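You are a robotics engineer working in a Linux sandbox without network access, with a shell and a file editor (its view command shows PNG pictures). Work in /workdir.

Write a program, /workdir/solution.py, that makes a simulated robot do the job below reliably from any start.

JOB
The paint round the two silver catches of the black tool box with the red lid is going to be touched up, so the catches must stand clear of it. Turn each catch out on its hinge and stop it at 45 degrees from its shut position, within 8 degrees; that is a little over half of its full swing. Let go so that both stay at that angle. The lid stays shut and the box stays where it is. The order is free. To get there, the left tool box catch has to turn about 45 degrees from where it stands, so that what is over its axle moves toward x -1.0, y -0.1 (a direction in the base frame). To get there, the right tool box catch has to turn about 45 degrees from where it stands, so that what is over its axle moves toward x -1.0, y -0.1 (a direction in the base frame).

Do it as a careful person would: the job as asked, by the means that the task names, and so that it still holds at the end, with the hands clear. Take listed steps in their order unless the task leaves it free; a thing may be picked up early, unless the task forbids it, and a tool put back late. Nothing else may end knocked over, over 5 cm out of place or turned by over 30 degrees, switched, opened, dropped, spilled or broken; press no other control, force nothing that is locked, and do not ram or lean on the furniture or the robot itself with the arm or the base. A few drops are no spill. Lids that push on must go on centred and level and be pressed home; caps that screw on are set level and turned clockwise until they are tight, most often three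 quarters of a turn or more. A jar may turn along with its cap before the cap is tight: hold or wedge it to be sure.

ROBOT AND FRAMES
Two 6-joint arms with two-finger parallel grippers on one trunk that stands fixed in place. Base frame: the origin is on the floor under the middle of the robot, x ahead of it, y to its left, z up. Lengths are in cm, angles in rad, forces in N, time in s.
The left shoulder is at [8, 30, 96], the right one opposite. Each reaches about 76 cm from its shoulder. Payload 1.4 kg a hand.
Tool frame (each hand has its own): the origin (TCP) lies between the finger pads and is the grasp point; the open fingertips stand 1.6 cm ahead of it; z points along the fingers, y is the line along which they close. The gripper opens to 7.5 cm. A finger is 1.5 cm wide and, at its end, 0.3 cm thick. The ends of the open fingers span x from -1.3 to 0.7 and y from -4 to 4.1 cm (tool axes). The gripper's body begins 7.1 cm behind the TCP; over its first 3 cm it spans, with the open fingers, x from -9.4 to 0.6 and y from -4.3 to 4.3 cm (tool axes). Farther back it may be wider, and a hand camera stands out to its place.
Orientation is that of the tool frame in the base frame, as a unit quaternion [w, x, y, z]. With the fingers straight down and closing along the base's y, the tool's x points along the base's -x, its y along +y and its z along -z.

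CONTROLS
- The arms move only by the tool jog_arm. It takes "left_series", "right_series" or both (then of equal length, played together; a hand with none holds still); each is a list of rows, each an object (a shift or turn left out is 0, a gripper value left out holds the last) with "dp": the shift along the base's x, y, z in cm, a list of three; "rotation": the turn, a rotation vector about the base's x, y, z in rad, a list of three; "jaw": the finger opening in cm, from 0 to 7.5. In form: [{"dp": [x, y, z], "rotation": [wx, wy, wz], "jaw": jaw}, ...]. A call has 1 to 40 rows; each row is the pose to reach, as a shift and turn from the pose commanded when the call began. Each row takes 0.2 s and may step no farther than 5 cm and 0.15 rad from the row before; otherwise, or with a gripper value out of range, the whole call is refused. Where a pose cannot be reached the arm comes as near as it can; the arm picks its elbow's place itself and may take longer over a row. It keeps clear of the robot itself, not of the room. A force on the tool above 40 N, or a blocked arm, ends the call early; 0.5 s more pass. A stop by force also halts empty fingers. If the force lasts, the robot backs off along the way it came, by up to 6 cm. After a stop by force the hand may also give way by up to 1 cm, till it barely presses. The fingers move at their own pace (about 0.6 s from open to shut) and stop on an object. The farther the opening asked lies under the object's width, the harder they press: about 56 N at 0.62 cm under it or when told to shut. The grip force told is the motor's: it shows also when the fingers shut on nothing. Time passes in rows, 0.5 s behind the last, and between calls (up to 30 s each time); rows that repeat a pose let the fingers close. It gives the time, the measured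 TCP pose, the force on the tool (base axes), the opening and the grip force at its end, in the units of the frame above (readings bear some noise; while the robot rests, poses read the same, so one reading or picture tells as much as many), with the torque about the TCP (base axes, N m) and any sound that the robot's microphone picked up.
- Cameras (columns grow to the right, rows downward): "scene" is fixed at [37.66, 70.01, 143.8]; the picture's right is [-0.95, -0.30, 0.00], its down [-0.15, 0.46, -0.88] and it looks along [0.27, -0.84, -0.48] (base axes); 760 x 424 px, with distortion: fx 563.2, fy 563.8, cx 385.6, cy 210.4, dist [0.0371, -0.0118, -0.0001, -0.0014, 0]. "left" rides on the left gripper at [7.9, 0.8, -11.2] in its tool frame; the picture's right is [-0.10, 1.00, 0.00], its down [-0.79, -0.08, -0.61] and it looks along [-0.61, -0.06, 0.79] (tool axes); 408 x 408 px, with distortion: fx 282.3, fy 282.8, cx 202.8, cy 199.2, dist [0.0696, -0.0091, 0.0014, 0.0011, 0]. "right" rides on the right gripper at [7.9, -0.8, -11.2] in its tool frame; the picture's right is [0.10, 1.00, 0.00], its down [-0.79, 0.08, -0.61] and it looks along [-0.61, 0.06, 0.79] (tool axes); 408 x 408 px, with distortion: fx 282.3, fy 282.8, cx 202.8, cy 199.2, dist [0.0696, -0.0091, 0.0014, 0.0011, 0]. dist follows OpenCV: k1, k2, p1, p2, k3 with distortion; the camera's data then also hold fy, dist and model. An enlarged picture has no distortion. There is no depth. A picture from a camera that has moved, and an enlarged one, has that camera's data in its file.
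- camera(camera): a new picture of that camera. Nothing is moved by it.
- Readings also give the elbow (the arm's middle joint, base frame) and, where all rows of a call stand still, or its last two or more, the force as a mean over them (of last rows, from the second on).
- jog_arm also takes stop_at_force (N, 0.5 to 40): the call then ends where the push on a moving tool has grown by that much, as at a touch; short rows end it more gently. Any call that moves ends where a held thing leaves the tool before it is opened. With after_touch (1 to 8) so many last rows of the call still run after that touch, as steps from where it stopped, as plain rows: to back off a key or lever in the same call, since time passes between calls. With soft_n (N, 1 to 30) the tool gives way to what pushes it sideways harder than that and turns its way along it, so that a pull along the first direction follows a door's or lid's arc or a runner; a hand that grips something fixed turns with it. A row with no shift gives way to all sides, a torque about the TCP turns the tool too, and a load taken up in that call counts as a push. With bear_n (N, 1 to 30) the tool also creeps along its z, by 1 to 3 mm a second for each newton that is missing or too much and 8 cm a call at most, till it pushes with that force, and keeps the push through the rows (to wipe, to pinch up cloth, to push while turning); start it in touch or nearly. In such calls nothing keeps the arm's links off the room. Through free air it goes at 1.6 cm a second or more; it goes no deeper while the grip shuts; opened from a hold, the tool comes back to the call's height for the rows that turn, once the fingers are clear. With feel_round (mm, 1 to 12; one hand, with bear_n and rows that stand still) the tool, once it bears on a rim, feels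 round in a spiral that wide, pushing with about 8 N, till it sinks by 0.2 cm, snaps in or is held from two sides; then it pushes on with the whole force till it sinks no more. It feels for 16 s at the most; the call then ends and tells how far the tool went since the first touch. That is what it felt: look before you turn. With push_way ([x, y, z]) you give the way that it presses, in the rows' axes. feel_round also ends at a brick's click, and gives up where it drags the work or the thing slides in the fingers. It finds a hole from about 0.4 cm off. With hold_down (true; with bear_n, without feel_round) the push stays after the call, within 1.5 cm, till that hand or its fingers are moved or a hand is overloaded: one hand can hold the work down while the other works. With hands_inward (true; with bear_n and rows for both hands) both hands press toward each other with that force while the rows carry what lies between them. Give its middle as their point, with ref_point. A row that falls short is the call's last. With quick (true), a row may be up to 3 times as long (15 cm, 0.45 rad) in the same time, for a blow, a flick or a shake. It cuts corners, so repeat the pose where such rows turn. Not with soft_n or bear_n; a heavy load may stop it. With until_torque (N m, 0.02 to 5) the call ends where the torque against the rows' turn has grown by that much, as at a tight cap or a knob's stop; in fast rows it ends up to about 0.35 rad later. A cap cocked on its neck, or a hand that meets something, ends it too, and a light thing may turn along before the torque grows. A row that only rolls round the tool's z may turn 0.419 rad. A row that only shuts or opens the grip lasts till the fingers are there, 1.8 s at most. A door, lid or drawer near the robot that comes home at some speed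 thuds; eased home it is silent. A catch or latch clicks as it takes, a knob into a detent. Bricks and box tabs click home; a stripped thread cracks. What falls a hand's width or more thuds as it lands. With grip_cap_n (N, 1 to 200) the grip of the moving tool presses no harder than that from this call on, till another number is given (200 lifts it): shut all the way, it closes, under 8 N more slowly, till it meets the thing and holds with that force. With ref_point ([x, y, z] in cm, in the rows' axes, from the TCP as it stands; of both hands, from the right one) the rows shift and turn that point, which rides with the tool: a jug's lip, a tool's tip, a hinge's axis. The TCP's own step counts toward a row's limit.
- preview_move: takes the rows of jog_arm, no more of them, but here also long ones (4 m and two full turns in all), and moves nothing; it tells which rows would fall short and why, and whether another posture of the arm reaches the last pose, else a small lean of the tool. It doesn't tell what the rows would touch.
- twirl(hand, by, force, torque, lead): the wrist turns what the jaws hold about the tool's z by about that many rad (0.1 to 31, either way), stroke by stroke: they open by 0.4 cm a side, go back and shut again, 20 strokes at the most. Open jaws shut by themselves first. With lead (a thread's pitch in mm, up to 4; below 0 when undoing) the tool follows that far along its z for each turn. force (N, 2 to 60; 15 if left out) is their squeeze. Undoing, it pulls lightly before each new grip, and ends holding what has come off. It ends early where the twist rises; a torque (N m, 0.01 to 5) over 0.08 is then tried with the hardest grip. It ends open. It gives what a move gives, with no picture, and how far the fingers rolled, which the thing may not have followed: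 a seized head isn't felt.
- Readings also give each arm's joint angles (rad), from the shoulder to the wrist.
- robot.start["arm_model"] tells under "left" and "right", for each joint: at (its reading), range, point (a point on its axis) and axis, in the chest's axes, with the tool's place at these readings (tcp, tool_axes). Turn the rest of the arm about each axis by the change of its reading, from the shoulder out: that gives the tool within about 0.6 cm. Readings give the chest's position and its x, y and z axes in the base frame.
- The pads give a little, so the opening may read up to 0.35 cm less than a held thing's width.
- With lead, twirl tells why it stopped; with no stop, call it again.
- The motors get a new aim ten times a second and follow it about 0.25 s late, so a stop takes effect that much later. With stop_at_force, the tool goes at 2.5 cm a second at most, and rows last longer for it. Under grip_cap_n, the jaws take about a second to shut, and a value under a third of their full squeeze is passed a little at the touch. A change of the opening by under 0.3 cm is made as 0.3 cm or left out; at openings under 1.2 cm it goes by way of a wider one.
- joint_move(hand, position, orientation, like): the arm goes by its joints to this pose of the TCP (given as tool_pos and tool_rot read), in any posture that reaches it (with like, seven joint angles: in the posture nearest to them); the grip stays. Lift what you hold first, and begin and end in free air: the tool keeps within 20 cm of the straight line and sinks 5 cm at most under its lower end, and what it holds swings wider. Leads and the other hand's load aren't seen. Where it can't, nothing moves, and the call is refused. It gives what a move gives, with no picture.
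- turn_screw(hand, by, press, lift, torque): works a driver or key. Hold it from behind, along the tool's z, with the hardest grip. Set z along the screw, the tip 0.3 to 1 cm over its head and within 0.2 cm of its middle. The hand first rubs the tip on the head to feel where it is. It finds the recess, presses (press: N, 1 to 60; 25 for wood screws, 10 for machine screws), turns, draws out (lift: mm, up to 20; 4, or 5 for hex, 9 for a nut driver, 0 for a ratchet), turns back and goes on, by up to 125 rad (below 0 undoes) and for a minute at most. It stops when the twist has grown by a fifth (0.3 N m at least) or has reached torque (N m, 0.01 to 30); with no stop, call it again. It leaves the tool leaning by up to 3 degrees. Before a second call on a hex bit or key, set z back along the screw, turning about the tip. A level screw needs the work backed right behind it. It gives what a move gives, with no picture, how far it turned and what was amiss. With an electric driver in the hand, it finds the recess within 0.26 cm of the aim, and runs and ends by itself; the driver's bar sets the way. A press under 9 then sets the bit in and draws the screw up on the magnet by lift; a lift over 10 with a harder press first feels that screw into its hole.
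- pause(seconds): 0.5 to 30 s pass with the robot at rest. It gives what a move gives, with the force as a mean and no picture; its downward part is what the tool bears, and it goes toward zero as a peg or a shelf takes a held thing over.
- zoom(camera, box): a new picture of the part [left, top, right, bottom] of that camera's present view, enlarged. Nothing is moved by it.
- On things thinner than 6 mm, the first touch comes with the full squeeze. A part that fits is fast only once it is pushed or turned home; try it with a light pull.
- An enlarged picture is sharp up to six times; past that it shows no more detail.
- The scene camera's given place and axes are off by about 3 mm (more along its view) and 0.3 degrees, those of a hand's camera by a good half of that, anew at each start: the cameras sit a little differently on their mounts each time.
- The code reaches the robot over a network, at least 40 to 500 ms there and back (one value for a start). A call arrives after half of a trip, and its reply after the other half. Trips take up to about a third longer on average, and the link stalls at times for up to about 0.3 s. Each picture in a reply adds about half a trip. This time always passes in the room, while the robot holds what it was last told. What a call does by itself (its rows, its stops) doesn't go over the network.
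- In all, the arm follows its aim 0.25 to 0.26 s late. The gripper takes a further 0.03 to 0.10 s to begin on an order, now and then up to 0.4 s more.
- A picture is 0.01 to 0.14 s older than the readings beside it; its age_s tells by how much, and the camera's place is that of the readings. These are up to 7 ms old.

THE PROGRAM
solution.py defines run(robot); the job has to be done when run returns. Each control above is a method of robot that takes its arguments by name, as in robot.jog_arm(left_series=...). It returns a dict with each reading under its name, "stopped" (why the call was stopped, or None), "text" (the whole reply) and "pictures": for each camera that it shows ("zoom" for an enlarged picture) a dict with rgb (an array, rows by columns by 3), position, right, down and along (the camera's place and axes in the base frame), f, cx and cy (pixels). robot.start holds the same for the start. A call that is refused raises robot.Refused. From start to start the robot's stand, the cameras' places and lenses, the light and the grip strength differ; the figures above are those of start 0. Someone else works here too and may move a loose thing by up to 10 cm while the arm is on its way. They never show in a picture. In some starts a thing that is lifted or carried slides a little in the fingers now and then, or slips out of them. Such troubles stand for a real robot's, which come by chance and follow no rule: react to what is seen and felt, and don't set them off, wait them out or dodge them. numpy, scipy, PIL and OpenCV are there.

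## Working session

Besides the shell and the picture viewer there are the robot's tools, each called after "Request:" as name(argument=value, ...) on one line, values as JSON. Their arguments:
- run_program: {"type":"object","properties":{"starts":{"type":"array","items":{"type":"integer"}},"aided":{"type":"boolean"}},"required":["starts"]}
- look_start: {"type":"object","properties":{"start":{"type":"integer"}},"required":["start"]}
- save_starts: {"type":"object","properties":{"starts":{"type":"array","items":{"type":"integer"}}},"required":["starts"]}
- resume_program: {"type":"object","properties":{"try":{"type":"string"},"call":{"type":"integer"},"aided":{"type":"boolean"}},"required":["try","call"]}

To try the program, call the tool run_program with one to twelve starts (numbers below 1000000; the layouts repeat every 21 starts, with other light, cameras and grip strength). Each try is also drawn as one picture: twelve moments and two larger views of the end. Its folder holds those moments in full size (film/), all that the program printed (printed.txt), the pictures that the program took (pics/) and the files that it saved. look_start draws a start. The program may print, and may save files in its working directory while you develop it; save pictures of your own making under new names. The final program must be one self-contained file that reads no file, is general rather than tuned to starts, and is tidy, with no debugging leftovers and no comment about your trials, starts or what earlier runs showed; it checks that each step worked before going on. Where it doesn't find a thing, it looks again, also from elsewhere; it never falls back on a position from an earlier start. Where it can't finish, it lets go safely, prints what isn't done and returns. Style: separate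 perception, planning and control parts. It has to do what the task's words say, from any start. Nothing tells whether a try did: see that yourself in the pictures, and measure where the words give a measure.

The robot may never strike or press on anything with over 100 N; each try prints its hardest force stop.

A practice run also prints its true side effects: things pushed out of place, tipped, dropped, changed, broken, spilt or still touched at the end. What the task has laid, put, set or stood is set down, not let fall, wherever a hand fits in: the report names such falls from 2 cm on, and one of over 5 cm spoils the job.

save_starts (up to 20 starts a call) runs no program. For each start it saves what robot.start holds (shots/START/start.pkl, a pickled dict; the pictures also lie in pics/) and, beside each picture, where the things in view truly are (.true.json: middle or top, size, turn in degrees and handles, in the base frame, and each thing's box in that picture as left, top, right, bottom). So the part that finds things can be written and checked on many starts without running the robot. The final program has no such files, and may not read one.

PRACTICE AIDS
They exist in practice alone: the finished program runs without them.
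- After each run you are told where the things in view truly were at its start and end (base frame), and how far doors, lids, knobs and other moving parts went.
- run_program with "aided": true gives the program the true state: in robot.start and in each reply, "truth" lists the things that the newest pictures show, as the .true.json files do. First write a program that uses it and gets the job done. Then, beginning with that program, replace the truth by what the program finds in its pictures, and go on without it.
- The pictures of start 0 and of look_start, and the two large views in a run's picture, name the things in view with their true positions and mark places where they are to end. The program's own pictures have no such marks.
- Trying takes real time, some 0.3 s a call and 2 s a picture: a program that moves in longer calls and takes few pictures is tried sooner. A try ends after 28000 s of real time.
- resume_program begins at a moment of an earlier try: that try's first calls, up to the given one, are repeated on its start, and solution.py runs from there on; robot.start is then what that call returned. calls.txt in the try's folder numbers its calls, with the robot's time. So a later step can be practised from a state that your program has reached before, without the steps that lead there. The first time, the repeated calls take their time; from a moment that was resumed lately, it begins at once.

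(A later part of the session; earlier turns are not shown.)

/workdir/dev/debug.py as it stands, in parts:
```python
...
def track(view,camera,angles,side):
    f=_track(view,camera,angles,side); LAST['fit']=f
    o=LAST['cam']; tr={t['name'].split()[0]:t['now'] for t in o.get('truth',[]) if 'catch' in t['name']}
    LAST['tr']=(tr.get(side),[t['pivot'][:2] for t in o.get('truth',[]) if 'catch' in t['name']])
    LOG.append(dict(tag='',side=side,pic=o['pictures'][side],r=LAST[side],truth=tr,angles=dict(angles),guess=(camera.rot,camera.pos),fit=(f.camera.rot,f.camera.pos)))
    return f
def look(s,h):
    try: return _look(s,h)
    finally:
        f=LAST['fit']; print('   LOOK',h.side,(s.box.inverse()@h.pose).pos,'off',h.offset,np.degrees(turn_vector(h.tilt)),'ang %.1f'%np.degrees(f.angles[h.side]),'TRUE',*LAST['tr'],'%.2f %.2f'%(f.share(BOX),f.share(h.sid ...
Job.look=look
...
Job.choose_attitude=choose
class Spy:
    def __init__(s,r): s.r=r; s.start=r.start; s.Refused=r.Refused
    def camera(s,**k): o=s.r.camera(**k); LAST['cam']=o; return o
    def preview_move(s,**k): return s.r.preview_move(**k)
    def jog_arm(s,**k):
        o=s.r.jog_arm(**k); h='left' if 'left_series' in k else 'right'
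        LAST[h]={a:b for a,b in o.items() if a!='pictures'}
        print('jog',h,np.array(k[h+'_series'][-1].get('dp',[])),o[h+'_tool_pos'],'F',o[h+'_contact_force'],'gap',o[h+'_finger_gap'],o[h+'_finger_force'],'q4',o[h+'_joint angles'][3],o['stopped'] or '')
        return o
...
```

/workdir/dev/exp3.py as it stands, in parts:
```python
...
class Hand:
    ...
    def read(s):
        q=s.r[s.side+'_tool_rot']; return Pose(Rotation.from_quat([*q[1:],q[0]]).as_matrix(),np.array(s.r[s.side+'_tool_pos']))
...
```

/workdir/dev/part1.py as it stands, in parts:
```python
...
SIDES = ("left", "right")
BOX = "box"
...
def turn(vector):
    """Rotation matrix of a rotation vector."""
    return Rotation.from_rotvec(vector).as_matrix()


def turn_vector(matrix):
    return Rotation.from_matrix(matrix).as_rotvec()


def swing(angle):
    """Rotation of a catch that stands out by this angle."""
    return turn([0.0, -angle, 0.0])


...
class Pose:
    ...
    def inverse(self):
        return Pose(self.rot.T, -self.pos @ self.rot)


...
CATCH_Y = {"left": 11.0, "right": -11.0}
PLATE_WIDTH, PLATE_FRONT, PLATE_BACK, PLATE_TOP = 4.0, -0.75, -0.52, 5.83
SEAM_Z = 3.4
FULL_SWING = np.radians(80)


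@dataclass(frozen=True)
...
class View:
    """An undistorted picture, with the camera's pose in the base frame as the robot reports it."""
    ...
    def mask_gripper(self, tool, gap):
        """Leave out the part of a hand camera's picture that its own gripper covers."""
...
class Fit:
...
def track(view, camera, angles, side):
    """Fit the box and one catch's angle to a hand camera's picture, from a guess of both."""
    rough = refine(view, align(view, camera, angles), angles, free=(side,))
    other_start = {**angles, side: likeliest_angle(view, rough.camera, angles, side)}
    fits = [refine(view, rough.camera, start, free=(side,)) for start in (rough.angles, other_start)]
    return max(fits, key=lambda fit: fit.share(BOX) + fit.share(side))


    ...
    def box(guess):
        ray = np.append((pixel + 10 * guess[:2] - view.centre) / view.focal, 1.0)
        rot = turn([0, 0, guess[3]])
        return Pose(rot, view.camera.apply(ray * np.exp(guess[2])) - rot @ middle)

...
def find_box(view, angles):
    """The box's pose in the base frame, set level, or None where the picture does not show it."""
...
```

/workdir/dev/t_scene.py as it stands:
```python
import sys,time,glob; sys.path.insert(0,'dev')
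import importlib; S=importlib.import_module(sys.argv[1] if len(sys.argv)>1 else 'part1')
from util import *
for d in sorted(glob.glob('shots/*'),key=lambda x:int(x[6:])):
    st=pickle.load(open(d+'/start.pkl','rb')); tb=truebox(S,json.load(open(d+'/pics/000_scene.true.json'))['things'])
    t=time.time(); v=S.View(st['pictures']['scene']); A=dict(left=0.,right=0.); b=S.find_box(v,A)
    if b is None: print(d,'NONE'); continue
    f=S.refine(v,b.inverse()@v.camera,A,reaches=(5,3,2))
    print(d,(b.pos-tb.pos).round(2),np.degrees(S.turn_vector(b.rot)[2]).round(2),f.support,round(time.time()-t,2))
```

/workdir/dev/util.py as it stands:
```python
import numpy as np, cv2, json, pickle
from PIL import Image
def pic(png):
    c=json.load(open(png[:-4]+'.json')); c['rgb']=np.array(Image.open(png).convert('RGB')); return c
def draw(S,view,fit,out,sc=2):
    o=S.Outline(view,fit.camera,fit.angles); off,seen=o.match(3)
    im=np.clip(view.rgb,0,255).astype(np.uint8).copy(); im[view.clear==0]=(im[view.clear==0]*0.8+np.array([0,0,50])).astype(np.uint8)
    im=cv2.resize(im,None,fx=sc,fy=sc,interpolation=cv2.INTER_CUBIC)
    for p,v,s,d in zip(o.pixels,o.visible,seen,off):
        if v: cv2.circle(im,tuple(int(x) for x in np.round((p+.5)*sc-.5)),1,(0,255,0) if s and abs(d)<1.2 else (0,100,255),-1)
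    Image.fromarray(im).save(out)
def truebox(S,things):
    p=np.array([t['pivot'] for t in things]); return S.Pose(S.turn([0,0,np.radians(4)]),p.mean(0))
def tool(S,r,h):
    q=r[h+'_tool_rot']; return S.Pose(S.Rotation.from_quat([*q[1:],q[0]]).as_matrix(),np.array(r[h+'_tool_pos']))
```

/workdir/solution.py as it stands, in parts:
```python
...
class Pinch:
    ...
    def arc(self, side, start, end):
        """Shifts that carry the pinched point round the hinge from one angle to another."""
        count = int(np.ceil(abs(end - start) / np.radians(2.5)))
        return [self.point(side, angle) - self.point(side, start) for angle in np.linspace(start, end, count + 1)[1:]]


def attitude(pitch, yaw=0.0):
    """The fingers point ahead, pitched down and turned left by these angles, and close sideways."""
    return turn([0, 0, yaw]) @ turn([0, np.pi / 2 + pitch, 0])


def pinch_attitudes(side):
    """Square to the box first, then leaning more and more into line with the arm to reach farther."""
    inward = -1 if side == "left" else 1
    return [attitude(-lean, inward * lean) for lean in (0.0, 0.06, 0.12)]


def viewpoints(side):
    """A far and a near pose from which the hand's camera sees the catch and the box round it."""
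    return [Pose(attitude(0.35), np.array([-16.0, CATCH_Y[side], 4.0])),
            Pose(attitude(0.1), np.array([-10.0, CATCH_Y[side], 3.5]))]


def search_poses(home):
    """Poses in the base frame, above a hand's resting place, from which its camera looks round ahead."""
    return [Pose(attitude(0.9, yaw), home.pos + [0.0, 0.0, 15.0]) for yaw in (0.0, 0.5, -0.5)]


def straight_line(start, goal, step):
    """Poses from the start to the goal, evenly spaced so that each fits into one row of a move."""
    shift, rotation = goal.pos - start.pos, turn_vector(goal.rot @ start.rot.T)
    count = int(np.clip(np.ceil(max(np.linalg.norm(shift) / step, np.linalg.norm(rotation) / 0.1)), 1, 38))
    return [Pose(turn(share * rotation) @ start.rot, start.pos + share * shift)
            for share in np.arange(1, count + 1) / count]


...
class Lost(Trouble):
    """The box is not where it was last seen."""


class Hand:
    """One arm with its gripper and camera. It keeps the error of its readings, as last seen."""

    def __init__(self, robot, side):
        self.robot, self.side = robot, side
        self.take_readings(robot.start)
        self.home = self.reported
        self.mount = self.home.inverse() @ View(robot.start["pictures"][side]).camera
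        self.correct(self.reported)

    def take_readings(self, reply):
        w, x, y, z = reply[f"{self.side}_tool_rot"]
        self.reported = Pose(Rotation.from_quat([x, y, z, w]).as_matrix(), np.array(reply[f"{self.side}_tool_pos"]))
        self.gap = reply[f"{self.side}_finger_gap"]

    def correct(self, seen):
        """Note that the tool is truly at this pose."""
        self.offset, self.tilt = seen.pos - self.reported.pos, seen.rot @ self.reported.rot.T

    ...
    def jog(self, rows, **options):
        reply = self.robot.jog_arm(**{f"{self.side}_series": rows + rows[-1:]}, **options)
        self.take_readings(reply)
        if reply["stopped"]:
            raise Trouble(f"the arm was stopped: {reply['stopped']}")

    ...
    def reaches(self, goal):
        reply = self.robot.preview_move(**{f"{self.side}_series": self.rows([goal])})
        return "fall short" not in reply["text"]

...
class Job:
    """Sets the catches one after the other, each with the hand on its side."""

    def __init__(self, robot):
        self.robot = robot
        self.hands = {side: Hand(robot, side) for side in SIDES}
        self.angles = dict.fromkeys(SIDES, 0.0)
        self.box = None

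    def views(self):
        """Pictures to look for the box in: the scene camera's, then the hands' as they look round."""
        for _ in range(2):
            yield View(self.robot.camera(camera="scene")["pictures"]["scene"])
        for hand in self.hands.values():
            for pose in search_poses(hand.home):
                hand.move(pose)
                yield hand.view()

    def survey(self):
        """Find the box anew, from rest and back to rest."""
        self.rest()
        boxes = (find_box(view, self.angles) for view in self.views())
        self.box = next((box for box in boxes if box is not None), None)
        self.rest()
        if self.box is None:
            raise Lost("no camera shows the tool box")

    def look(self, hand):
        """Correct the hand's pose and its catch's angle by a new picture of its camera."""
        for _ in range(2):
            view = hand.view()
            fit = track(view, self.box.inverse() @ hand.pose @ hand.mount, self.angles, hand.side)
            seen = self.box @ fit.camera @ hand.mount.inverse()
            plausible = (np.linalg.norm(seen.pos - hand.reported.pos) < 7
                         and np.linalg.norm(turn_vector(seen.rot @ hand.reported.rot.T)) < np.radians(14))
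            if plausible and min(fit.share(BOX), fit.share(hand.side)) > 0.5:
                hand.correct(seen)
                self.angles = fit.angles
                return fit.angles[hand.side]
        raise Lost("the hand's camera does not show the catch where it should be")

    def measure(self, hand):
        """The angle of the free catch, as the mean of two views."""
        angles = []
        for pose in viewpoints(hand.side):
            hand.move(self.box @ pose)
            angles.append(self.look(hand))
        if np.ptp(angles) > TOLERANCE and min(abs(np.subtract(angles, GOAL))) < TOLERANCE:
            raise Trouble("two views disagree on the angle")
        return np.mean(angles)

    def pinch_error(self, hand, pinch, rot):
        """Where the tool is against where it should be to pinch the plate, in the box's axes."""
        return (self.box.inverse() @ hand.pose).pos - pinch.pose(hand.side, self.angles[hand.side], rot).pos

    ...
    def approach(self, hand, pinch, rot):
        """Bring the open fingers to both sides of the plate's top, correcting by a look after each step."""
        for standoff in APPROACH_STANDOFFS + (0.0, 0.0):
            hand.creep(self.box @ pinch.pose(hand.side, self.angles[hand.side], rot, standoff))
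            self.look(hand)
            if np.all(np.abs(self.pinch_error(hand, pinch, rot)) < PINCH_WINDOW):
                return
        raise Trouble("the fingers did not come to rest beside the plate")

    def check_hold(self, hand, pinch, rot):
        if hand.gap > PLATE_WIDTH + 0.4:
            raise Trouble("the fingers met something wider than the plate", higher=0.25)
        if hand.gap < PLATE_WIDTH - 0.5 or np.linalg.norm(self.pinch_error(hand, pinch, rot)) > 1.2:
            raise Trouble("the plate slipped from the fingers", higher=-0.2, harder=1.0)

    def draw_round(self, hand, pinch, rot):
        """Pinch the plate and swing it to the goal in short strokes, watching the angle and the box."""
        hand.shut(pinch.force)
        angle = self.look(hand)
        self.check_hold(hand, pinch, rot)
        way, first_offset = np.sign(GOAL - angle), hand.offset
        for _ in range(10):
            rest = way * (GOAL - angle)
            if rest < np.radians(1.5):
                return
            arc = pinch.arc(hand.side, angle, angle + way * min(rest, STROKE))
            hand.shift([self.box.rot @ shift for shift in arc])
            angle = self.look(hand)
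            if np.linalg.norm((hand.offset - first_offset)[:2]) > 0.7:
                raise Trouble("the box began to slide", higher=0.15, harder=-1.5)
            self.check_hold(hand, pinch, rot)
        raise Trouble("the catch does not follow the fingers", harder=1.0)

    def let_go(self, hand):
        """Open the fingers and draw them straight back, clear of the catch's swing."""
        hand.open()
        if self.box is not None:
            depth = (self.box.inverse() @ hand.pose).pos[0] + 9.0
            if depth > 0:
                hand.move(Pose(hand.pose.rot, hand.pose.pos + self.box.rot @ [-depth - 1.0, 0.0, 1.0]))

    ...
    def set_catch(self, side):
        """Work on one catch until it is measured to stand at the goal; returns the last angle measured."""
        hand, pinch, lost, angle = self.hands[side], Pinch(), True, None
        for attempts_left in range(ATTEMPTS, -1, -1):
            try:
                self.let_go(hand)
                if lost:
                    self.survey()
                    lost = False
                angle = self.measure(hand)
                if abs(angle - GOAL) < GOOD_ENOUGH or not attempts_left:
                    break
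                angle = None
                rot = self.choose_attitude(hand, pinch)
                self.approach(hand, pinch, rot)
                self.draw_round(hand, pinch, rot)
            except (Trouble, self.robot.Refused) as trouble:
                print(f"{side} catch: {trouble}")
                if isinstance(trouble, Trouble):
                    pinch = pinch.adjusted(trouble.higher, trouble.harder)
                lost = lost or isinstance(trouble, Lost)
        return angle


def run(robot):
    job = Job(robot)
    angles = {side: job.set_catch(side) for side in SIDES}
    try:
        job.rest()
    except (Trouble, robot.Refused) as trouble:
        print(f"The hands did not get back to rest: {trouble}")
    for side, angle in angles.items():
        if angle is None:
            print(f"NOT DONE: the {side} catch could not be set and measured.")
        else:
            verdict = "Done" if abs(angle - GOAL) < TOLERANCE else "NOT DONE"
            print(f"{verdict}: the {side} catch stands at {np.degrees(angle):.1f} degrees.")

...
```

```bash
cd /workdir && cp dev/part2.py dev/part2_v1.py && cat > dev/part2.py <<'E'


# ----------------------------------------------------------------------------------------------
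# Planning: poses of the tool in the box frame
# ----------------------------------------------------------------------------------------------

GOAL = np.radians(45)
TOLERANCE = np.radians(8)
GOOD_ENOUGH = np.radians(3.5)
STROKE = np.radians(12)
PINCH_WINDOW = np.array([0.3, 0.35, 0.25])
APPROACH_STANDOFFS = (5.5, 2.2, 0.0, 0.0, 0.0, 0.0)


@dataclass(frozen=True)
class Pinch:
    """How far from the hinge, how far behind the fingertips and how hard the plate is pinched.

    It is held above the lid's ledge, which is wider, and so lightly that it swivels between the
    pads: the box is loose, and a stiff grip would drag it along.
    """
    radius: float = 5.65
    depth: float = 0.8
    force: float = 5.0

    def adjusted(self, higher=0.0, deeper=0.0, harder=0.0):
        return Pinch(*np.clip([self.radius + higher, self.depth + deeper, self.force + harder],
                              [5.1, 0.5, 3.0], [6.1, 1.3, 8.0]).tolist())

    def point(self, side, angle):
        return swing(angle) @ [(PLATE_FRONT + PLATE_BACK) / 2, CATCH_Y[side], self.radius]

    def pose(self, side, angle, rot, standoff=0.0):
        return Pose(rot, self.point(side, angle) + (self.depth - FINGERTIP - standoff) * rot[:, 2])

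    def arc(self, side, start, end):
        """Shifts that carry the pinched point round the hinge from one angle to another."""
        count = int(np.ceil(abs(end - start) / np.radians(2.5)))
        return [self.point(side, angle) - self.point(side, start) for angle in np.linspace(start, end, count + 1)[1:]]


def attitude(pitch, yaw=0.0):
    """The fingers point ahead, pitched down and turned left by these angles, and close sideways."""
    return turn([0, 0, yaw]) @ turn([0, np.pi / 2 + pitch, 0])


def pinch_attitudes(side):
    """Square to the box first, then leaning more and more into line with the arm to reach farther."""
    inward = -1 if side == "left" else 1
    return [attitude(-up, inward * yaw) for up, yaw in ((0.0, 0.0), (0.16, 0.0), (0.16, 0.06), (0.16, 0.12))]


def viewpoints(side):
    """A far and a near pose from which the hand's camera sees the catch and the box round it."""
    return [Pose(attitude(0.35), np.array([-16.0, CATCH_Y[side], 4.0])),
            Pose(attitude(0.1), np.array([-10.0, CATCH_Y[side], 3.5]))]


def search_poses(home):
    """Poses in the base frame, above a hand's resting place, from which its camera looks round ahead."""
    return [Pose(attitude(0.9, yaw), home.pos + [0.0, 0.0, 15.0]) for yaw in (0.0, 0.5, -0.5)]


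def straight_line(start, goal, step):
    """Poses from the start to the goal, evenly spaced so that each fits into one row of a move."""
    shift, rotation = goal.pos - start.pos, turn_vector(goal.rot @ start.rot.T)
    count = int(np.clip(np.ceil(max(np.linalg.norm(shift) / step, np.linalg.norm(rotation) / 0.1)), 1, 38))
    return [Pose(turn(share * rotation) @ start.rot, start.pos + share * shift)
            for share in np.arange(1, count + 1) / count]


# ----------------------------------------------------------------------------------------------
# Control
# ----------------------------------------------------------------------------------------------

OPEN_GAP = 7.5
REACH_RESERVE = 0.35
ATTEMPTS = 6


class Trouble(Exception):
    """A step did not work; the remedy tells how to adjust the pinch for the next attempt."""

    def __init__(self, what, **remedy):
        super().__init__(what)
        self.remedy = remedy


class Lost(Trouble):
    """The box is not where it was last seen."""


class Hand:
    """One arm with its gripper and camera. It keeps the error of its readings, as last seen."""

    def __init__(self, robot, side):
        self.robot, self.side = robot, side
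        self.model = robot.start["arm_model"][side]
        self.take_readings(robot.start)
        self.home = self.reported
        self.mount = self.home.inverse() @ View(robot.start["pictures"][side]).camera
        self.correct(self.reported)

    def take_readings(self, reply):
        w, x, y, z = reply[f"{self.side}_tool_rot"]
        self.reported = Pose(Rotation.from_quat([x, y, z, w]).as_matrix(), np.array(reply[f"{self.side}_tool_pos"]))
        self.gap = reply[f"{self.side}_finger_gap"]
        self.joints = reply[f"{self.side}_joint angles"]

    def correct(self, seen):
        """Note that the tool is truly at this pose."""
        self.offset, self.tilt = seen.pos - self.reported.pos, seen.rot @ self.reported.rot.T

    @property
    def pose(self):
        return Pose(self.tilt @ self.reported.rot, self.reported.pos + self.offset)

    @property
    def spare_reach(self):
        """How much farther the wrist can go from the shoulder before the elbow is straight."""
        shoulder, elbow, wrist = np.array(self.model["point"])[[1, 3, 4]]
        bend = turn(np.multiply(self.model["axis"][3], self.joints[3] - self.model["at"][3]))
        upper_arm, forearm = elbow - shoulder, bend @ (wrist - elbow)
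        return np.linalg.norm(upper_arm) + np.linalg.norm(forearm) - np.linalg.norm(upper_arm + forearm)

    def rows(self, poses):
        """Rows that take the open hand through these poses."""
        here = self.pose
        return [{"dp": (pose.pos - here.pos).tolist(), "rotation": turn_vector(pose.rot @ here.rot.T).tolist(),
                 "jaw": OPEN_GAP} for pose in poses]

    def jog(self, rows, **options):
        reply = self.robot.jog_arm(**{f"{self.side}_series": rows + rows[-1:]}, **options)
        self.take_readings(reply)
        if reply["stopped"]:
            raise Trouble(f"the arm was stopped: {reply['stopped']}")

    def move(self, goal):
        self.jog(self.rows(straight_line(self.pose, goal, 3.0)))

    def creep(self, goal):
        """Go to the goal slowly, and stop short of it rather than stretch the arm straight, where it sways."""
        ahead = goal.rot[:, 2]
        spare = self.spare_reach - (goal.pos - self.pose.pos) @ ahead
        goal = Pose(goal.rot, goal.pos + min(spare - REACH_RESERVE, 0.0) * ahead)
        self.jog(self.rows(straight_line(self.pose, goal, np.clip(spare / 8, 0.07, 0.4))), stop_at_force=25)

    def shift(self, shifts):
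        self.jog([{"dp": shift.tolist()} for shift in shifts])

    def reaches(self, goal):
        reply = self.robot.preview_move(**{f"{self.side}_series": self.rows([goal])})
        return "fall short" not in reply["text"]

    def shut(self, force):
        self.jog([{"jaw": 0.0}] * 3, grip_cap_n=force)

    def open(self):
        if self.gap < OPEN_GAP - 0.3:
            self.jog([{"jaw": OPEN_GAP}] * 3)

    def go_home(self):
        self.correct(self.reported)
        if np.linalg.norm(self.pose.pos - self.home.pos) > 3:
            self.move(self.home)

    def view(self):
        """A picture of the hand's camera, taken once the arm has come to rest."""
        for _ in range(8):
            view = View(self.robot.camera(camera=self.side)["pictures"][self.side])
            before, self.reported = self.reported, view.camera @ self.mount.inverse()
            if np.linalg.norm(self.reported.pos - before.pos) < 0.2:
                view.mask_gripper(self.reported, self.gap)
                return view
        raise Trouble("the arm does not come to rest")


class Job:
    """Sets the catches one after the other, each with the hand on its side."""

    def __init__(self, robot):
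        self.robot = robot
        self.hands = {side: Hand(robot, side) for side in SIDES}
        self.angles = dict.fromkeys(SIDES, 0.0)
        self.box = self.first_box = None

    def views(self):
        """Pictures to look for the box in: the scene camera's, then the hands' as they look round."""
        for _ in range(2):
            yield View(self.robot.camera(camera="scene")["pictures"]["scene"])
        for hand in self.hands.values():
            for pose in search_poses(hand.home):
                hand.move(pose)
                yield hand.view()

    def survey(self):
        """Find the box anew, from rest and back to rest."""
        self.rest()
        boxes = (find_box(view, self.angles) for view in self.views())
        self.box = next((box for box in boxes if box is not None), None)
        self.first_box = self.first_box or self.box
        self.rest()
        if self.box is None:
            raise Lost("no camera shows the tool box")

    def look(self, hand):
        """Correct the hand's pose and its catch's angle by a new picture of its camera."""
        for _ in range(2):
            view = hand.view()
            fit = track(view, self.box.inverse() @ hand.pose @ hand.mount, self.angles, hand.side)
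            seen = self.box @ fit.camera @ hand.mount.inverse()
            plausible = (np.linalg.norm(seen.pos - hand.reported.pos) < 7
                         and np.linalg.norm(turn_vector(seen.rot @ hand.reported.rot.T)) < np.radians(14))
            if plausible and min(fit.share(BOX), fit.share(hand.side)) > 0.55:
                hand.correct(seen)
                self.angles = fit.angles
                return fit.angles[hand.side]
        raise Lost("the hand's camera does not show the catch where it should be")

    def measure(self, hand):
        """The angle of the free catch, as the mean of two views."""
        angles = []
        for pose in viewpoints(hand.side):
            hand.move(self.box @ pose)
            angles.append(self.look(hand))
        if np.ptp(angles) > TOLERANCE and min(abs(np.subtract(angles, GOAL))) < TOLERANCE:
            raise Trouble("two views disagree on the angle")
        return np.mean(angles)

    def pinch_error(self, hand, pinch, rot):
        """Where the tool is against where it should be to pinch the plate, in the box's axes."""
        return (self.box.inverse() @ hand.pose).pos - pinch.pose(hand.side, self.angles[hand.side], rot).pos

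    def choose_attitude(self, hand, pinch):
        """The squarest attitude that leaves reach to spare, or else the one that reaches farthest."""
        attitudes = pinch_attitudes(hand.side)
        beyond = (self.box @ pinch.pose(hand.side, self.angles[hand.side], rot, -1.6) for rot in attitudes[:-1])
        return next((rot for rot, pose in zip(attitudes, beyond) if hand.reaches(pose)), attitudes[-1])

    def approach(self, hand, pinch, rot):
        """Bring the open fingers to both sides of the plate's top, correcting by a look after each step."""
        for standoff in APPROACH_STANDOFFS:
            offset_before = hand.offset
            hand.creep(self.box @ pinch.pose(hand.side, self.angles[hand.side], rot, standoff))
            self.look(hand)
            if standoff > 0:
                continue
            if box_slid(hand, offset_before):
                raise Lost("the box moved as the fingers came up to it", higher=0.15, deeper=-0.2)
            error = self.pinch_error(hand, pinch, rot)
            if hand.spare_reach < REACH_RESERVE + 0.15 and -pinch.depth < error[0] < 0:
                error[0] = 0.0
            if np.all(np.abs(error) < PINCH_WINDOW):
                return
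        raise Trouble("the fingers did not get beside the plate")

    def check_hold(self, hand, pinch, rot):
        if hand.gap > PLATE_WIDTH + 0.4:
            raise Trouble("the fingers met something wider than the plate", higher=0.25)
        if hand.gap < PLATE_WIDTH - 0.5 or np.linalg.norm(self.pinch_error(hand, pinch, rot)) > 1.2:
            raise Trouble("the plate is not between the fingers", higher=-0.15, deeper=0.25, harder=1.0)

    def draw_round(self, hand, pinch, rot):
        """Pinch the plate and swing it to the goal in short strokes, watching the angle and the box."""
        hand.shut(pinch.force)
        angle = self.look(hand)
        self.check_hold(hand, pinch, rot)
        way, offset_before = np.sign(GOAL - angle), hand.offset
        for _ in range(10):
            rest = way * (GOAL - angle)
            if rest < np.radians(1.5):
                return
            arc = pinch.arc(hand.side, angle, angle + way * min(rest, STROKE))
            hand.shift([self.box.rot @ shift for shift in arc])
            angle = self.look(hand)
            if box_slid(hand, offset_before):
                raise Lost("the box began to slide", higher=0.15, harder=-1.5)
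            self.check_hold(hand, pinch, rot)
        raise Trouble("the catch does not follow the fingers", harder=1.0)

    def let_go(self, hand):
        """Open the fingers and draw them straight back, clear of the catch's swing."""
        hand.open()
        if self.box is not None:
            depth = (self.box.inverse() @ hand.pose).pos[0] + 9.0
            if depth > 0:
                hand.move(Pose(hand.pose.rot, hand.pose.pos + self.box.rot @ [-depth - 1.0, 0.0, 1.0]))

    def rest(self):
        for hand in self.hands.values():
            self.let_go(hand)
            hand.go_home()

    def set_catch(self, side):
        """Work on one catch until it is measured to stand at the goal; returns the last angle measured."""
        hand, pinch, lost, angle = self.hands[side], Pinch(), True, None
        for attempts_left in range(ATTEMPTS, -1, -1):
            try:
                self.let_go(hand)
                if lost:
                    self.survey()
                    lost = False
                angle = self.measure(hand)
                if abs(angle - GOAL) < GOOD_ENOUGH or not attempts_left:
                    break
                angle = None
                rot = self.choose_attitude(hand, pinch)
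                self.approach(hand, pinch, rot)
                self.draw_round(hand, pinch, rot)
            except Trouble as trouble:
                print(f"{side} catch: {trouble}")
                pinch = pinch.adjusted(**trouble.remedy)
                lost = lost or isinstance(trouble, Lost)
            except self.robot.Refused as refusal:
                print(f"{side} catch: a call was refused: {refusal}")
        return angle

    def finish(self):
        """Bring the hands to rest and see whether the box has kept its place."""
        try:
            self.survey()
        except (Trouble, self.robot.Refused) as trouble:
            print(f"NOT CHECKED: whether the hands are clear and the box has kept its place: {trouble}")
            return
        shift = np.linalg.norm(self.box.pos - self.first_box.pos)
        if shift > 2.0:
            print(f"The box stands {shift:.1f} cm from where it was first seen.")


def box_slid(hand, offset_before):
    """A box that slides shows as a change in the error that the hand's readings seem to have."""
    return np.linalg.norm((hand.offset - offset_before)[:2]) > 0.7


def run(robot):
    job = Job(robot)
    angles = {side: job.set_catch(side) for side in SIDES}
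    job.finish()
    for side, angle in angles.items():
        if angle is None:
            print(f"NOT DONE: the {side} catch could not be set and measured.")
        else:
            verdict = "Done" if abs(angle - GOAL) < TOLERANCE else "NOT DONE"
            print(f"{verdict}: the {side} catch stands at {np.degrees(angle):.1f} degrees.")
E
python3 - <<'E'
p='/workdir/dev/part1.py'; s=open(p).read()
s=s.replace('FULL_SWING = np.radians(80)\n','FULL_SWING = np.radians(80)\nFINGERTIP = 1.6\n')
open(p,'w').write(s)
p='/workdir/dev/debug.py'; s=open(p).read()
s=s.replace("'%.2f %.2f'%(f.share(BOX),f.share(h.side)))","'%.2f %.2f'%(f.share(BOX),f.share(h.side)),'spare %.2f'%h.spare_reach)")
s=s.replace("class Spy:","_survey=Job.survey\ndef survey(s):\n    _survey(s); print('SURVEY',s.box.pos,'yaw %.1f'%np.degrees(turn_vector(s.box.rot)[2]))\nJob.survey=survey\nclass Spy:")
open(p,'w').write(s)
E
cat dev/part1.py dev/part2.py dev/debug.py > solution.py; python3 -c "import solution"; python3 dev/t_scene.py | tail -22
```

```text
shots/0 [ 0.17 -0.11  0.26] 4.07 {'box': (352, 367), 'left': (59, 78), 'right': (64, 79)} 0.27
shots/1 [-0.22 -0.31 -0.2 ] 3.81 {'box': (389, 391), 'left': (77, 77), 'right': (64, 77)} 0.25
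shots/2 [-0.46 -0.03 -0.56] 3.77 {'box': (306, 320), 'left': (59, 78), 'right': (19, 44)} 0.26
shots/3 [-0.05  0.13 -0.48] 4.16 {'box': (389, 393), 'left': (77, 90), 'right': (81, 88)} 0.28
shots/4 [ 0.01 -0.06 -0.  ] 3.98 {'box': (242, 254), 'left': (4, 20), 'right': (3, 21)} 0.28
shots/5 [ 0.65 -0.14  0.18] 3.74 {'box': (320, 396), 'left': (70, 75), 'right': (77, 77)} 0.28
shots/6 [-0.53  0.06 -0.44] 3.78 {'box': (291, 298), 'left': (37, 49), 'right': (21, 39)} 0.26
shots/7 [-0.28  0.32  0.08] 4.02 {'box': (387, 395), 'left': (75, 77), 'right': (70, 78)} 0.25
shots/8 [0.77 0.72 0.1 ] 4.06 {'box': (306, 321), 'left': (58, 77), 'right': (25, 49)} 0.26
shots/9 [ 0.1  -0.37  0.25] 4.13 {'box': (387, 394), 'left': (75, 75), 'right': (68, 77)} 0.25
shots/10 [ 0.25 -0.27  0.89] 3.84 {'box': (382, 397), 'left': (65, 78), 'right': (60, 79)} 0.26
shots/11 [ 0.13 -0.25  0.9 ] 3.96 {'box': (390, 393), 'left': (76, 77), 'right': (75, 79)} 0.3
shots/12 [-0.3   0.27 -0.11] 4.17 {'box': (395, 395), 'left': (71, 77), 'right': (68, 79)} 0.26
shots/13 [ 0.44 -0.72 -0.56] 4.05 {'box': (236, 243), 'left': (5, 20), 'right': (3, 21)} 0.27
shots/14 [-0.23  0.38  0.43] 4.2 {'box': (373, 393), 'left': (71, 77), 'right': (65, 78)} 0.25
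shots/15 [-0.39  0.44 -0.44] 4.18 {'box': (391, 396), 'left': (78, 78), 'right': (71, 78)} 0.24
shots/16 [-0.05 -0.5   1.01] 3.98 {'box': (351, 394), 'left': (84, 88), 'right': (71, 75)} 0.26
shots/17 [ 0.94 -0.01  0.28] 4.28 {'box': (387, 396), 'left': (76, 77), 'right': (66, 79)} 0.24
shots/18 [ 0.19  0.25 -0.39] 4.06 {'box': (378, 395), 'left': (69, 78), 'right': (65, 79)} 0.26
shots/19 [-0.01 -0.57  0.18] 4.07 {'box': (359, 394), 'left': (71, 76), 'right': (73, 75)} 0.26
```

Request:
run_program(starts=[3,12,15,18], aided=true)

```text
start 3: the program ran to its end; ended at 201 s after 107 calls; force stops 0; side effects: none; picture: runs/010_start3/film.png
truly, at the start (base frame, cm): left tool box catch middle [75.9, 18.2, 92.2], turned to 0.0 degrees (shut 0.0, open 80.0); right tool box catch middle [77.4, -3.8, 92.2], turned to 0.0 degrees (shut 0.0, open 80.0)
truly, at the end (base frame, cm): left tool box catch middle [73.9, 18.1, 91.0], turned to 43.6 degrees (shut 0.0, open 80.0); right tool box catch middle [75.5, -3.9, 91.0], turned to 44.3 degrees (shut 0.0, open 80.0)
truly, parts that move: left tool box catch turns from 0 (shut) to 80 (open) degrees: 0 at the start, 0 to 43.6 on the way, 43.6 at the end; right tool box catch turns from 0 (shut) to 80 (open) degrees: 0 at the start, 0 to 44.3 on the way, 44.3 at the end; tool box lid turns from 0 (shut) to 105 (open) degrees: -0 at the start, -0 to -0 on the way, -0 at the end
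 2.1, 0.7] gap 7.5 0.0 q4 0.518 
   LOOK right [ -1.57 -11.25   5.68] off [-2.29 -0.34  0.67] [-0.29 -3.33  0.61] ang -0.8 TRUE 0.0 [[76.3, 18.2], [77.9, -3.7]] 0.99 0.82 spare 0.50
jog right [] [78.53, -3.52, 93.23] F [0.2, 0.5, 1.0] gap 3.99 4.3 q4 0.515 
   LOOK right [ -1.62 -11.2    5.44] off [-2.33 -0.36  0.68] [-0.33 -3.17  0.57] ang -0.5 TRUE 0.1 [[76.3, 18.2], [77.9, -3.7]] 0.99 0.87 spare 0.49
jog right [-1.16 -0.08 -0.24] [77.18, -3.63, 92.98] F [-9.6, -4.7, 0.1] gap 4.0 5.2 q4 0.768 
   LOOK right [ -2.54 -11.2    5.21] off [-1.98 -0.33  0.75] [-0.23 -3.29  0.43] ang 9.2 TRUE 10.5 [[76.3, 18.2], [77.9, -3.7]] 0.96 0.77 spare 1.79
jog right [-1.1  -0.08 -0.44] [76.42, -3.67, 92.77] F [9.2, 3.6, 0.2] gap 4.02 5.5 q4 0.871 
   LOOK right [ -3.36 -11.21   4.91] off [-1.98 -0.33  0.64] [-0.5  -2.65  0.85] ang 20.4 TRUE 17.6 [[76.3, 18.2], [77.9, -3.7]] 1.00 0.90 spare 2.54
jog right [-1.   -0.07 -0.64] [75.48, -3.66, 92.44] F [8.0, 3.6, -0.4] gap 4.02 6.1 q4 0.97 
   LOOK right [ -4.19 -11.22   4.66] off [-1.88 -0.4   0.71] [-0.45 -2.75  0.7 ] ang 28.7 TRUE 27.8 [[76.3, 18.2], [77.9, -3.7]] 1.00 0.96 spare 3.40
jog right [-0.89 -0.06 -0.78] [74.69, -3.7, 91.99] F [8.2, 3.0, -0.7] gap 4.02 5.7 q4 1.044 
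   LOOK right [ -4.93 -11.22   4.25] off [-1.83 -0.42  0.74] [-0.38 -2.96  0.57] ang 37.3 TRUE 37.5 [[76.3, 18.2], [77.9, -3.7]] 1.00 0.94 spare 4.11
jog right [-0.51 -0.04 -0.56] [74.21, -3.74, 91.61] F [6.7, 2.7, 0.1] gap 4.02 5.7 q4 1.086 
   LOOK right [ -5.43 -11.22   3.88] off [-1.82 -0.42  0.75] [-0.37 -2.94  0.62] ang 43.5 TRUE 44.2 [[76.3, 18.2], [77.9, -3.7]] 1.00 0.96 spare 4.54
jog right [] [74.09, -3.88, 90.92] F [3.7, 1.0, -0.1] gap 7.5 0.0 q4 1.094 
jog right [-4.44 -0.31  1.  ] [69.56, -4.32, 89.87] F [4.8, 2.1, -3.4] gap 7.5 0.1 q4 1.426 
jog right [-5.93  0.1   1.94] [63.42, -4.54, 91.61] F [-0.6, -1.3, -3.1] gap 7.5 0.1 q4 1.433 
   LOOK right [-15.69 -10.78   3.13] off [-1.34  0.09  0.05] [ 0.55 -4.73  1.05] ang 45.2 TRUE 44.3 [[76.3, 18.2], [77.9, -3.7]] 0.99 0.85 spare 8.90
jog right [5.69 0.18 0.37] [68.86, -4.08, 93.27] F [-3.8, -1.4, 0.7] gap 7.5 0.1 q4 1.292 
   LOOK right [-10.6  -10.58   5.32] off [-1.76  0.17  0.45] [ 0.24 -4.23  1.18] ang 44.8 TRUE 44.3 [[76.3, 18.2], [77.9, -3.7]] 0.99 0.86 spare 6.97
jog right [-29.53 -25.95  -5.05] [39.77, -29.96, 88.55] F [-0.6, 0.1, 0.7] gap 7.5 0.0 q4 1.634 
SURVEY [77.09  7.39 88.53] yaw 4.2
Done: the left catch stands at 43.3 degrees.
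Done: the right catch stands at 45.0 degrees.

start 12: the program ran to its end; ended at 95 s after 61 calls; force stops 0; side effects: none; picture: runs/010_start12/film.png
truly, at the start (base frame, cm): left tool box catch middle [75.9, 13.2, 92.2], turned to 0.0 degrees (shut 0.0, open 80.0); right tool box catch middle [77.4, -8.8, 92.2], turned to 0.0 degrees (shut 0.0, open 80.0)
truly, at the end (base frame, cm): left tool box catch middle [73.8, 13.1, 91.0], turned to 45.5 degrees (shut 0.0, open 80.0); right tool box catch middle [75.4, -8.9, 91.0], turned to 43.9 degrees (shut 0.0, open 80.0)
truly, parts that move: left tool box catch turns from 0 (shut) to 80 (open) degrees: 0 at the start, 0 to 45.5 on the way, 45.5 at the end; right tool box catch turns from 0 (shut) to 80 (open) degrees: 0 at the start, 0 to 43.9 on the way, 43.9 at the end; tool box lid turns from 0 (shut) to 105 (open) degrees: -0 at the start, -0 to -0 on the way, -0 at the end
7.6, -2.1, 1.2] gap 7.5 0.0 q4 1.248 
   LOOK right [ -3.51 -11.03   6.2 ] off [ 0.4   0.34 -0.88] [-0.68  1.49 -0.57] ang -0.2 TRUE 0.0 [[76.3, 13.2], [77.8, -8.7]] 0.96 0.99 spare 6.41
jog right [ 2.08  0.18 -0.55] [75.47, -8.92, 95.48] F [-8.0, -2.7, 1.0] gap 7.5 0.0 q4 1.089 
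   LOOK right [ -1.59 -11.     5.57] off [ 0.41  0.35 -0.91] [-0.65  1.83 -0.59] ang -0.4 TRUE 0.0 [[76.3, 13.2], [77.8, -8.7]] 0.97 0.96 spare 4.58
jog right [] [75.52, -8.92, 95.32] F [-4.6, -1.7, 1.1] gap 4.0 4.6 q4 1.084 
   LOOK right [ -1.56 -11.02   5.42] off [ 0.39  0.33 -0.93] [-0.62  1.96 -0.6 ] ang -0.3 TRUE 0.0 [[76.3, 13.2], [77.8, -8.7]] 0.99 0.97 spare 4.52
jog right [-1.16 -0.08 -0.25] [74.82, -8.91, 95.2] F [8.0, 2.1, -0.3] gap 4.0 4.0 q4 1.159 
   LOOK right [ -2.2  -11.03   5.28] off [ 0.46  0.28 -0.91] [-0.6   2.06 -0.61] ang 6.9 TRUE 7.9 [[76.3, 13.2], [77.8, -8.7]] 0.89 0.97 spare 5.35
jog right [-1.12 -0.08 -0.39] [73.75, -8.89, 94.79] F [6.8, 2.5, -0.7] gap 4.0 4.4 q4 1.244 
   LOOK right [ -3.37 -11.02   4.86] off [ 0.33  0.19 -0.92] [-0.9   2.77 -0.12] ang 20.2 TRUE 19.4 [[76.3, 13.2], [77.8, -8.7]] 0.99 0.81 spare 6.36
jog right [-1.   -0.07 -0.64] [72.82, -8.92, 94.21] F [6.6, 2.9, 0.7] gap 4.0 5.0 q4 1.316 
   LOOK right [ -4.28 -11.03   4.28] off [ 0.37  0.15 -0.9 ] [-0.8   2.61 -0.21] ang 32.0 TRUE 30.6 [[76.2, 13.2], [77.8, -8.7]] 0.97 0.97 spare 7.28
jog right [-0.85 -0.06 -0.83] [71.91, -8.98, 93.3] F [6.2, 2.0, 1.2] gap 4.0 4.6 q4 1.382 
   LOOK right [ -5.15 -11.02   3.39] off [ 0.4   0.16 -0.91] [-0.81  2.27 -0.35] ang 44.2 TRUE 43.8 [[76.2, 13.2], [77.8, -8.7]] 0.98 0.97 spare 8.18
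jog right [] [71.93, -9.02, 93.3] F [0.2, -0.5, 0.2] gap 7.5 0.1 q4 1.382 
jog right [-4.78 -0.34  1.  ] [66.97, -9.52, 92.7] F [6.1, 2.0, -2.6] gap 7.5 0.0 q4 1.676 
jog right [-5.81 -0.19  1.21] [61.1, -9.87, 94.15] F [1.5, 1.0, -3.1] gap 7.5 0.1 q4 1.773 
   LOOK right [-16.27 -11.37   3.76] off [ 0.15 -0.08 -1.36] [-1.1  -0.16 -0.27] ang 44.1 TRUE 43.9 [[76.2, 13.2], [77.8, -8.7]] 0.99 0.86 spare 14.42
jog right [ 6.23  0.81 -0.26] [66.86, -9.07, 94.88] F [-5.4, -2.4, 0.8] gap 7.5 0.0 q4 1.614 
   LOOK right [-10.39 -10.58   4.83] off [ 0.2   0.3  -1.06] [-0.93  0.74 -0.21] ang 44.2 TRUE 43.9 [[76.2, 13.2], [77.8, -8.7]] 0.96 0.85 spare 11.70
jog right [-27.12 -21.08  -6.44] [40.06, -29.9, 88.21] F [-3.7, 0.6, -0.3] gap 7.5 0.0 q4 1.637 
SURVEY [76.72  2.55 89.01] yaw 4.0
Done: the left catch stands at 45.4 degrees.
Done: the right catch stands at 44.2 degrees.

start 15: the program ran to its end; ended at 118 s after 65 calls; force stops 0; side effects: none; picture: runs/010_start15/film.png
truly, at the start (base frame, cm): left tool box catch middle [70.9, 13.2, 92.2], turned to 0.0 degrees (shut 0.0, open 80.0); right tool box catch middle [72.4, -8.8, 92.2], turned to 0.0 degrees (shut 0.0, open 80.0)
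truly, at the end (base frame, cm): left tool box catch middle [68.8, 13.1, 91.0], turned to 44.5 degrees (shut 0.0, open 80.0); right tool box catch middle [70.3, -8.9, 90.9], turned to 46.5 degrees (shut 0.0, open 80.0)
truly, parts that move: left tool box catch turns from 0 (shut) to 80 (open) degrees: 0 at the start, 0 to 44.5 on the way, 44.5 at the end; right tool box catch turns from 0 (shut) to 80 (open) degrees: 0 at the start, 0 to 46.5 on the way, 46.5 at the end; tool box lid turns from 0 (shut) to 105 (open) degrees: -0 at the start, -0 to -0 on the way, -0 at the end
4] gap 7.5 0.2 q4 1.372 
   LOOK right [ -1.36 -10.89   5.76] off [-0.08 -0.01 -0.54] [-0.35  0.15  1.55] ang -0.3 TRUE 0.0 [[71.3, 13.2], [72.8, -8.7]] 1.00 0.95 spare 8.04
jog right [] [71.28, -8.47, 94.81] F [-4.4, -1.1, 1.0] gap 3.97 9.3 q4 1.365 
   LOOK right [ -1.23 -11.14   5.65] off [-0.06 -0.04 -0.53] [-0.34  0.2   1.48] ang -0.4 TRUE -0.0 [[71.3, 13.2], [72.8, -8.7]] 0.99 0.93 spare 7.95
jog right [-1.16 -0.08 -0.25] [70.59, -8.37, 94.68] F [7.4, 3.1, 0.3] gap 3.98 5.4 q4 1.424 
   LOOK right [ -1.85 -11.13   5.52] off [ 0.04 -0.2  -0.55] [-0.4   0.26  1.4 ] ang 6.5 TRUE 7.3 [[71.3, 13.2], [72.8, -8.7]] 0.99 0.95 spare 8.78
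jog right [-1.12 -0.08 -0.39] [69.53, -8.37, 94.43] F [7.2, 2.4, -0.8] gap 3.98 6.1 q4 1.496 
   LOOK right [ -3.07 -11.12   5.25] off [-0.15 -0.26 -0.54] [-0.74  1.05  1.99] ang 21.1 TRUE 19.3 [[71.3, 13.2], [72.8, -8.7]] 0.99 0.93 spare 9.84
jog right [-0.99 -0.07 -0.66] [68.68, -8.41, 94.04] F [5.3, 2.5, 0.0] gap 3.98 5.5 q4 1.553 
   LOOK right [ -3.88 -11.13   4.9 ] off [-0.09 -0.29 -0.51] [-0.68  0.73  1.87] ang 30.8 TRUE 29.8 [[71.3, 13.2], [72.8, -8.7]] 0.99 0.95 spare 10.72
jog right [-0.86 -0.06 -0.81] [67.78, -8.48, 93.38] F [4.7, 2.1, -0.6] gap 3.98 6.4 q4 1.606 
   LOOK right [ -4.72 -11.13   4.28] off [-0.03 -0.31 -0.5 ] [-0.6   0.45  1.67] ang 41.8 TRUE 41.9 [[71.3, 13.2], [72.8, -8.7]] 0.99 0.95 spare 11.57
jog right [-0.2  -0.01 -0.24] [67.51, -8.51, 93.07] F [4.6, 1.8, 0.8] gap 3.98 5.6 q4 1.621 
   LOOK right [ -5.02 -11.13   3.99] off [-0.06 -0.27 -0.49] [-0.58  0.44  1.71] ang 46.0 TRUE 46.5 [[71.3, 13.2], [72.8, -8.7]] 1.00 0.95 spare 11.81
jog right [] [67.35, -8.61, 92.43] F [3.0, 1.2, -0.4] gap 7.49 0.0 q4 1.625 
jog right [-4.8  -0.34  1.  ] [62.34, -9.26, 92.22] F [4.0, 1.3, -2.1] gap 7.49 0.1 q4 1.885 
jog right [-5.79  0.12  0.92] [56.62, -9.24, 93.24] F [2.3, 0.1, -1.3] gap 7.49 0.0 q4 1.936 
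   LOOK right [-16.06 -11.     3.38] off [-0.21 -0.19 -1.24] [ 0.23 -1.55  1.6 ] ang 46.8 TRUE 46.5 [[71.3, 13.2], [72.8, -8.7]] 0.99 0.82 spare 17.46
jog right [6.04 0.43 0.12] [62.23, -8.72, 94.08] F [-4.8, -2.1, 0.4] gap 7.49 0.0 q4 1.82 
   LOOK right [-10.5  -10.64   4.71] off [-0.27  0.03 -0.75] [-0.12 -0.75  1.91] ang 46.7 TRUE 46.5 [[71.3, 13.2], [72.8, -8.7]] 1.00 0.84 spare 15.27
jog right [-22.54 -21.59  -5.68] [40.0, -30.14, 88.4] F [-4.3, 0.8, 0.0] gap 7.49 0.0 q4 1.628 
SURVEY [71.67  2.72 88.65] yaw 4.1
Done: the left catch stands at 43.7 degrees.
Done: the right catch stands at 46.7 degrees.

start 18: the program ran to its end; ended at 95 s after 63 calls; force stops 0; side effects: none; picture: runs/010_start18/film.png
truly, at the start (base frame, cm): left tool box catch middle [70.9, 13.2, 92.2], turned to 0.0 degrees (shut 0.0, open 80.0); right tool box catch middle [72.4, -8.8, 92.2], turned to 0.0 degrees (shut 0.0, open 80.0)
truly, at the end (base frame, cm): left tool box catch middle [68.8, 13.1, 91.0], turned to 45.4 degrees (shut 0.0, open 80.0); right tool box catch middle [70.4, -8.9, 91.0], turned to 43.8 degrees (shut 0.0, open 80.0)
truly, parts that move: left tool box catch turns from 0 (shut) to 80 (open) degrees: 0 at the start, 0 to 45.4 on the way, 45.4 at the end; right tool box catch turns from 0 (shut) to 80 (open) degrees: 0 at the start, 0 to 43.8 on the way, 43.8 at the end; tool box lid turns from 0 (shut) to 105 (open) degrees: -0 at the start, -0 to -0 on the way, -0 at the end
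] gap 7.49 0.0 q4 1.433 
   LOOK right [ -1.53 -11.01   5.6 ] off [ 0.43  0.57 -0.96] [ 0.4   1.62 -1.28] ang -0.3 TRUE 0.0 [[71.3, 13.2], [72.8, -8.7]] 1.00 0.93 spare 8.91
jog right [] [70.99, -9.12, 95.14] F [-5.6, -0.5, 0.0] gap 3.98 5.4 q4 1.431 
   LOOK right [ -1.5  -11.08   5.42] off [ 0.46  0.52 -0.96] [ 0.42  1.61 -1.37] ang -0.3 TRUE -0.0 [[71.3, 13.2], [72.8, -8.7]] 0.99 0.98 spare 8.88
jog right [-1.16 -0.08 -0.25] [70.34, -9.07, 95.06] F [6.8, 2.7, -0.3] gap 4.0 5.4 q4 1.477 
   LOOK right [ -2.01 -11.09   5.33] off [ 0.54  0.4  -0.98] [ 0.46  1.72 -1.44] ang 5.2 TRUE 5.8 [[71.3, 13.2], [72.8, -8.7]] 0.95 0.97 spare 9.56
jog right [-1.13 -0.08 -0.36] [69.22, -9.06, 94.69] F [5.3, 1.7, 0.4] gap 4.0 5.3 q4 1.548 
   LOOK right [ -3.29 -11.08   4.92] off [ 0.41  0.32 -0.98] [ 0.15  2.46 -0.9 ] ang 19.1 TRUE 18.0 [[71.3, 13.2], [72.8, -8.7]] 0.99 0.93 spare 10.65
jog right [-1.01 -0.07 -0.62] [68.3, -9.17, 94.13] F [4.7, 2.1, 0.6] gap 4.0 5.3 q4 1.606 
   LOOK right [ -4.2  -11.1    4.37] off [ 0.41  0.36 -1.  ] [ 0.17  2.24 -0.85] ang 31.0 TRUE 28.9 [[71.3, 13.2], [72.8, -8.7]] 0.94 0.95 spare 11.57
jog right [-0.86 -0.06 -0.82] [67.33, -9.24, 93.23] F [4.5, 1.6, -0.1] gap 4.0 5.3 q4 1.662 
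   LOOK right [ -5.1  -11.08   3.48] off [ 0.47  0.39 -0.97] [ 0.37  1.79 -1.17] ang 43.3 TRUE 42.3 [[71.3, 13.2], [72.8, -8.7]] 0.97 0.93 spare 12.50
jog right [-0.11 -0.01 -0.13] [67.24, -9.28, 93.1] F [4.7, 1.2, -0.5] gap 3.98 5.2 q4 1.667 
   LOOK right [ -5.2  -11.08   3.37] off [ 0.47  0.39 -0.95] [ 0.35  1.87 -1.1 ] ang 44.3 TRUE 43.8 [[71.3, 13.2], [72.8, -8.7]] 0.98 0.97 spare 12.58
jog right [] [67.23, -9.24, 93.11] F [0.9, 0.1, 0.2] gap 7.49 0.1 q4 1.667 
jog right [-4.69 -0.32  1.  ] [62.49, -9.97, 92.62] F [3.9, 0.4, -2.2] gap 7.49 0.1 q4 1.911 
jog right [-5.94  0.05  1.06] [56.55, -9.97, 94.11] F [3.2, 1.2, -2.0] gap 7.49 0.1 q4 1.99 
   LOOK right [-16.17 -11.41   3.92] off [ 0.28  0.   -1.39] [-0.3  -0.74 -1.24] ang 44.4 TRUE 43.8 [[71.3, 13.2], [72.8, -8.7]] 0.99 0.85 spare 18.52
jog right [ 6.12  0.84 -0.42] [62.19, -9.04, 94.39] F [-3.9, -2.0, 1.1] gap 7.49 0.0 q4 1.85 
   LOOK right [-10.48 -10.49   4.55] off [ 0.24  0.4  -1.06] [ 0.08  0.38 -1.  ] ang 44.1 TRUE 43.8 [[71.3, 13.2], [72.8, -8.7]] 0.96 0.85 spare 15.83
jog right [-22.48 -21.19  -5.89] [40.01, -30.11, 88.44] F [-1.4, 0.3, -0.6] gap 7.49 0.1 q4 1.634 
SURVEY [72.23  2.54 88.69] yaw 4.0
Done: the left catch stands at 45.0 degrees.
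Done: the right catch stands at 44.3 degrees.
```

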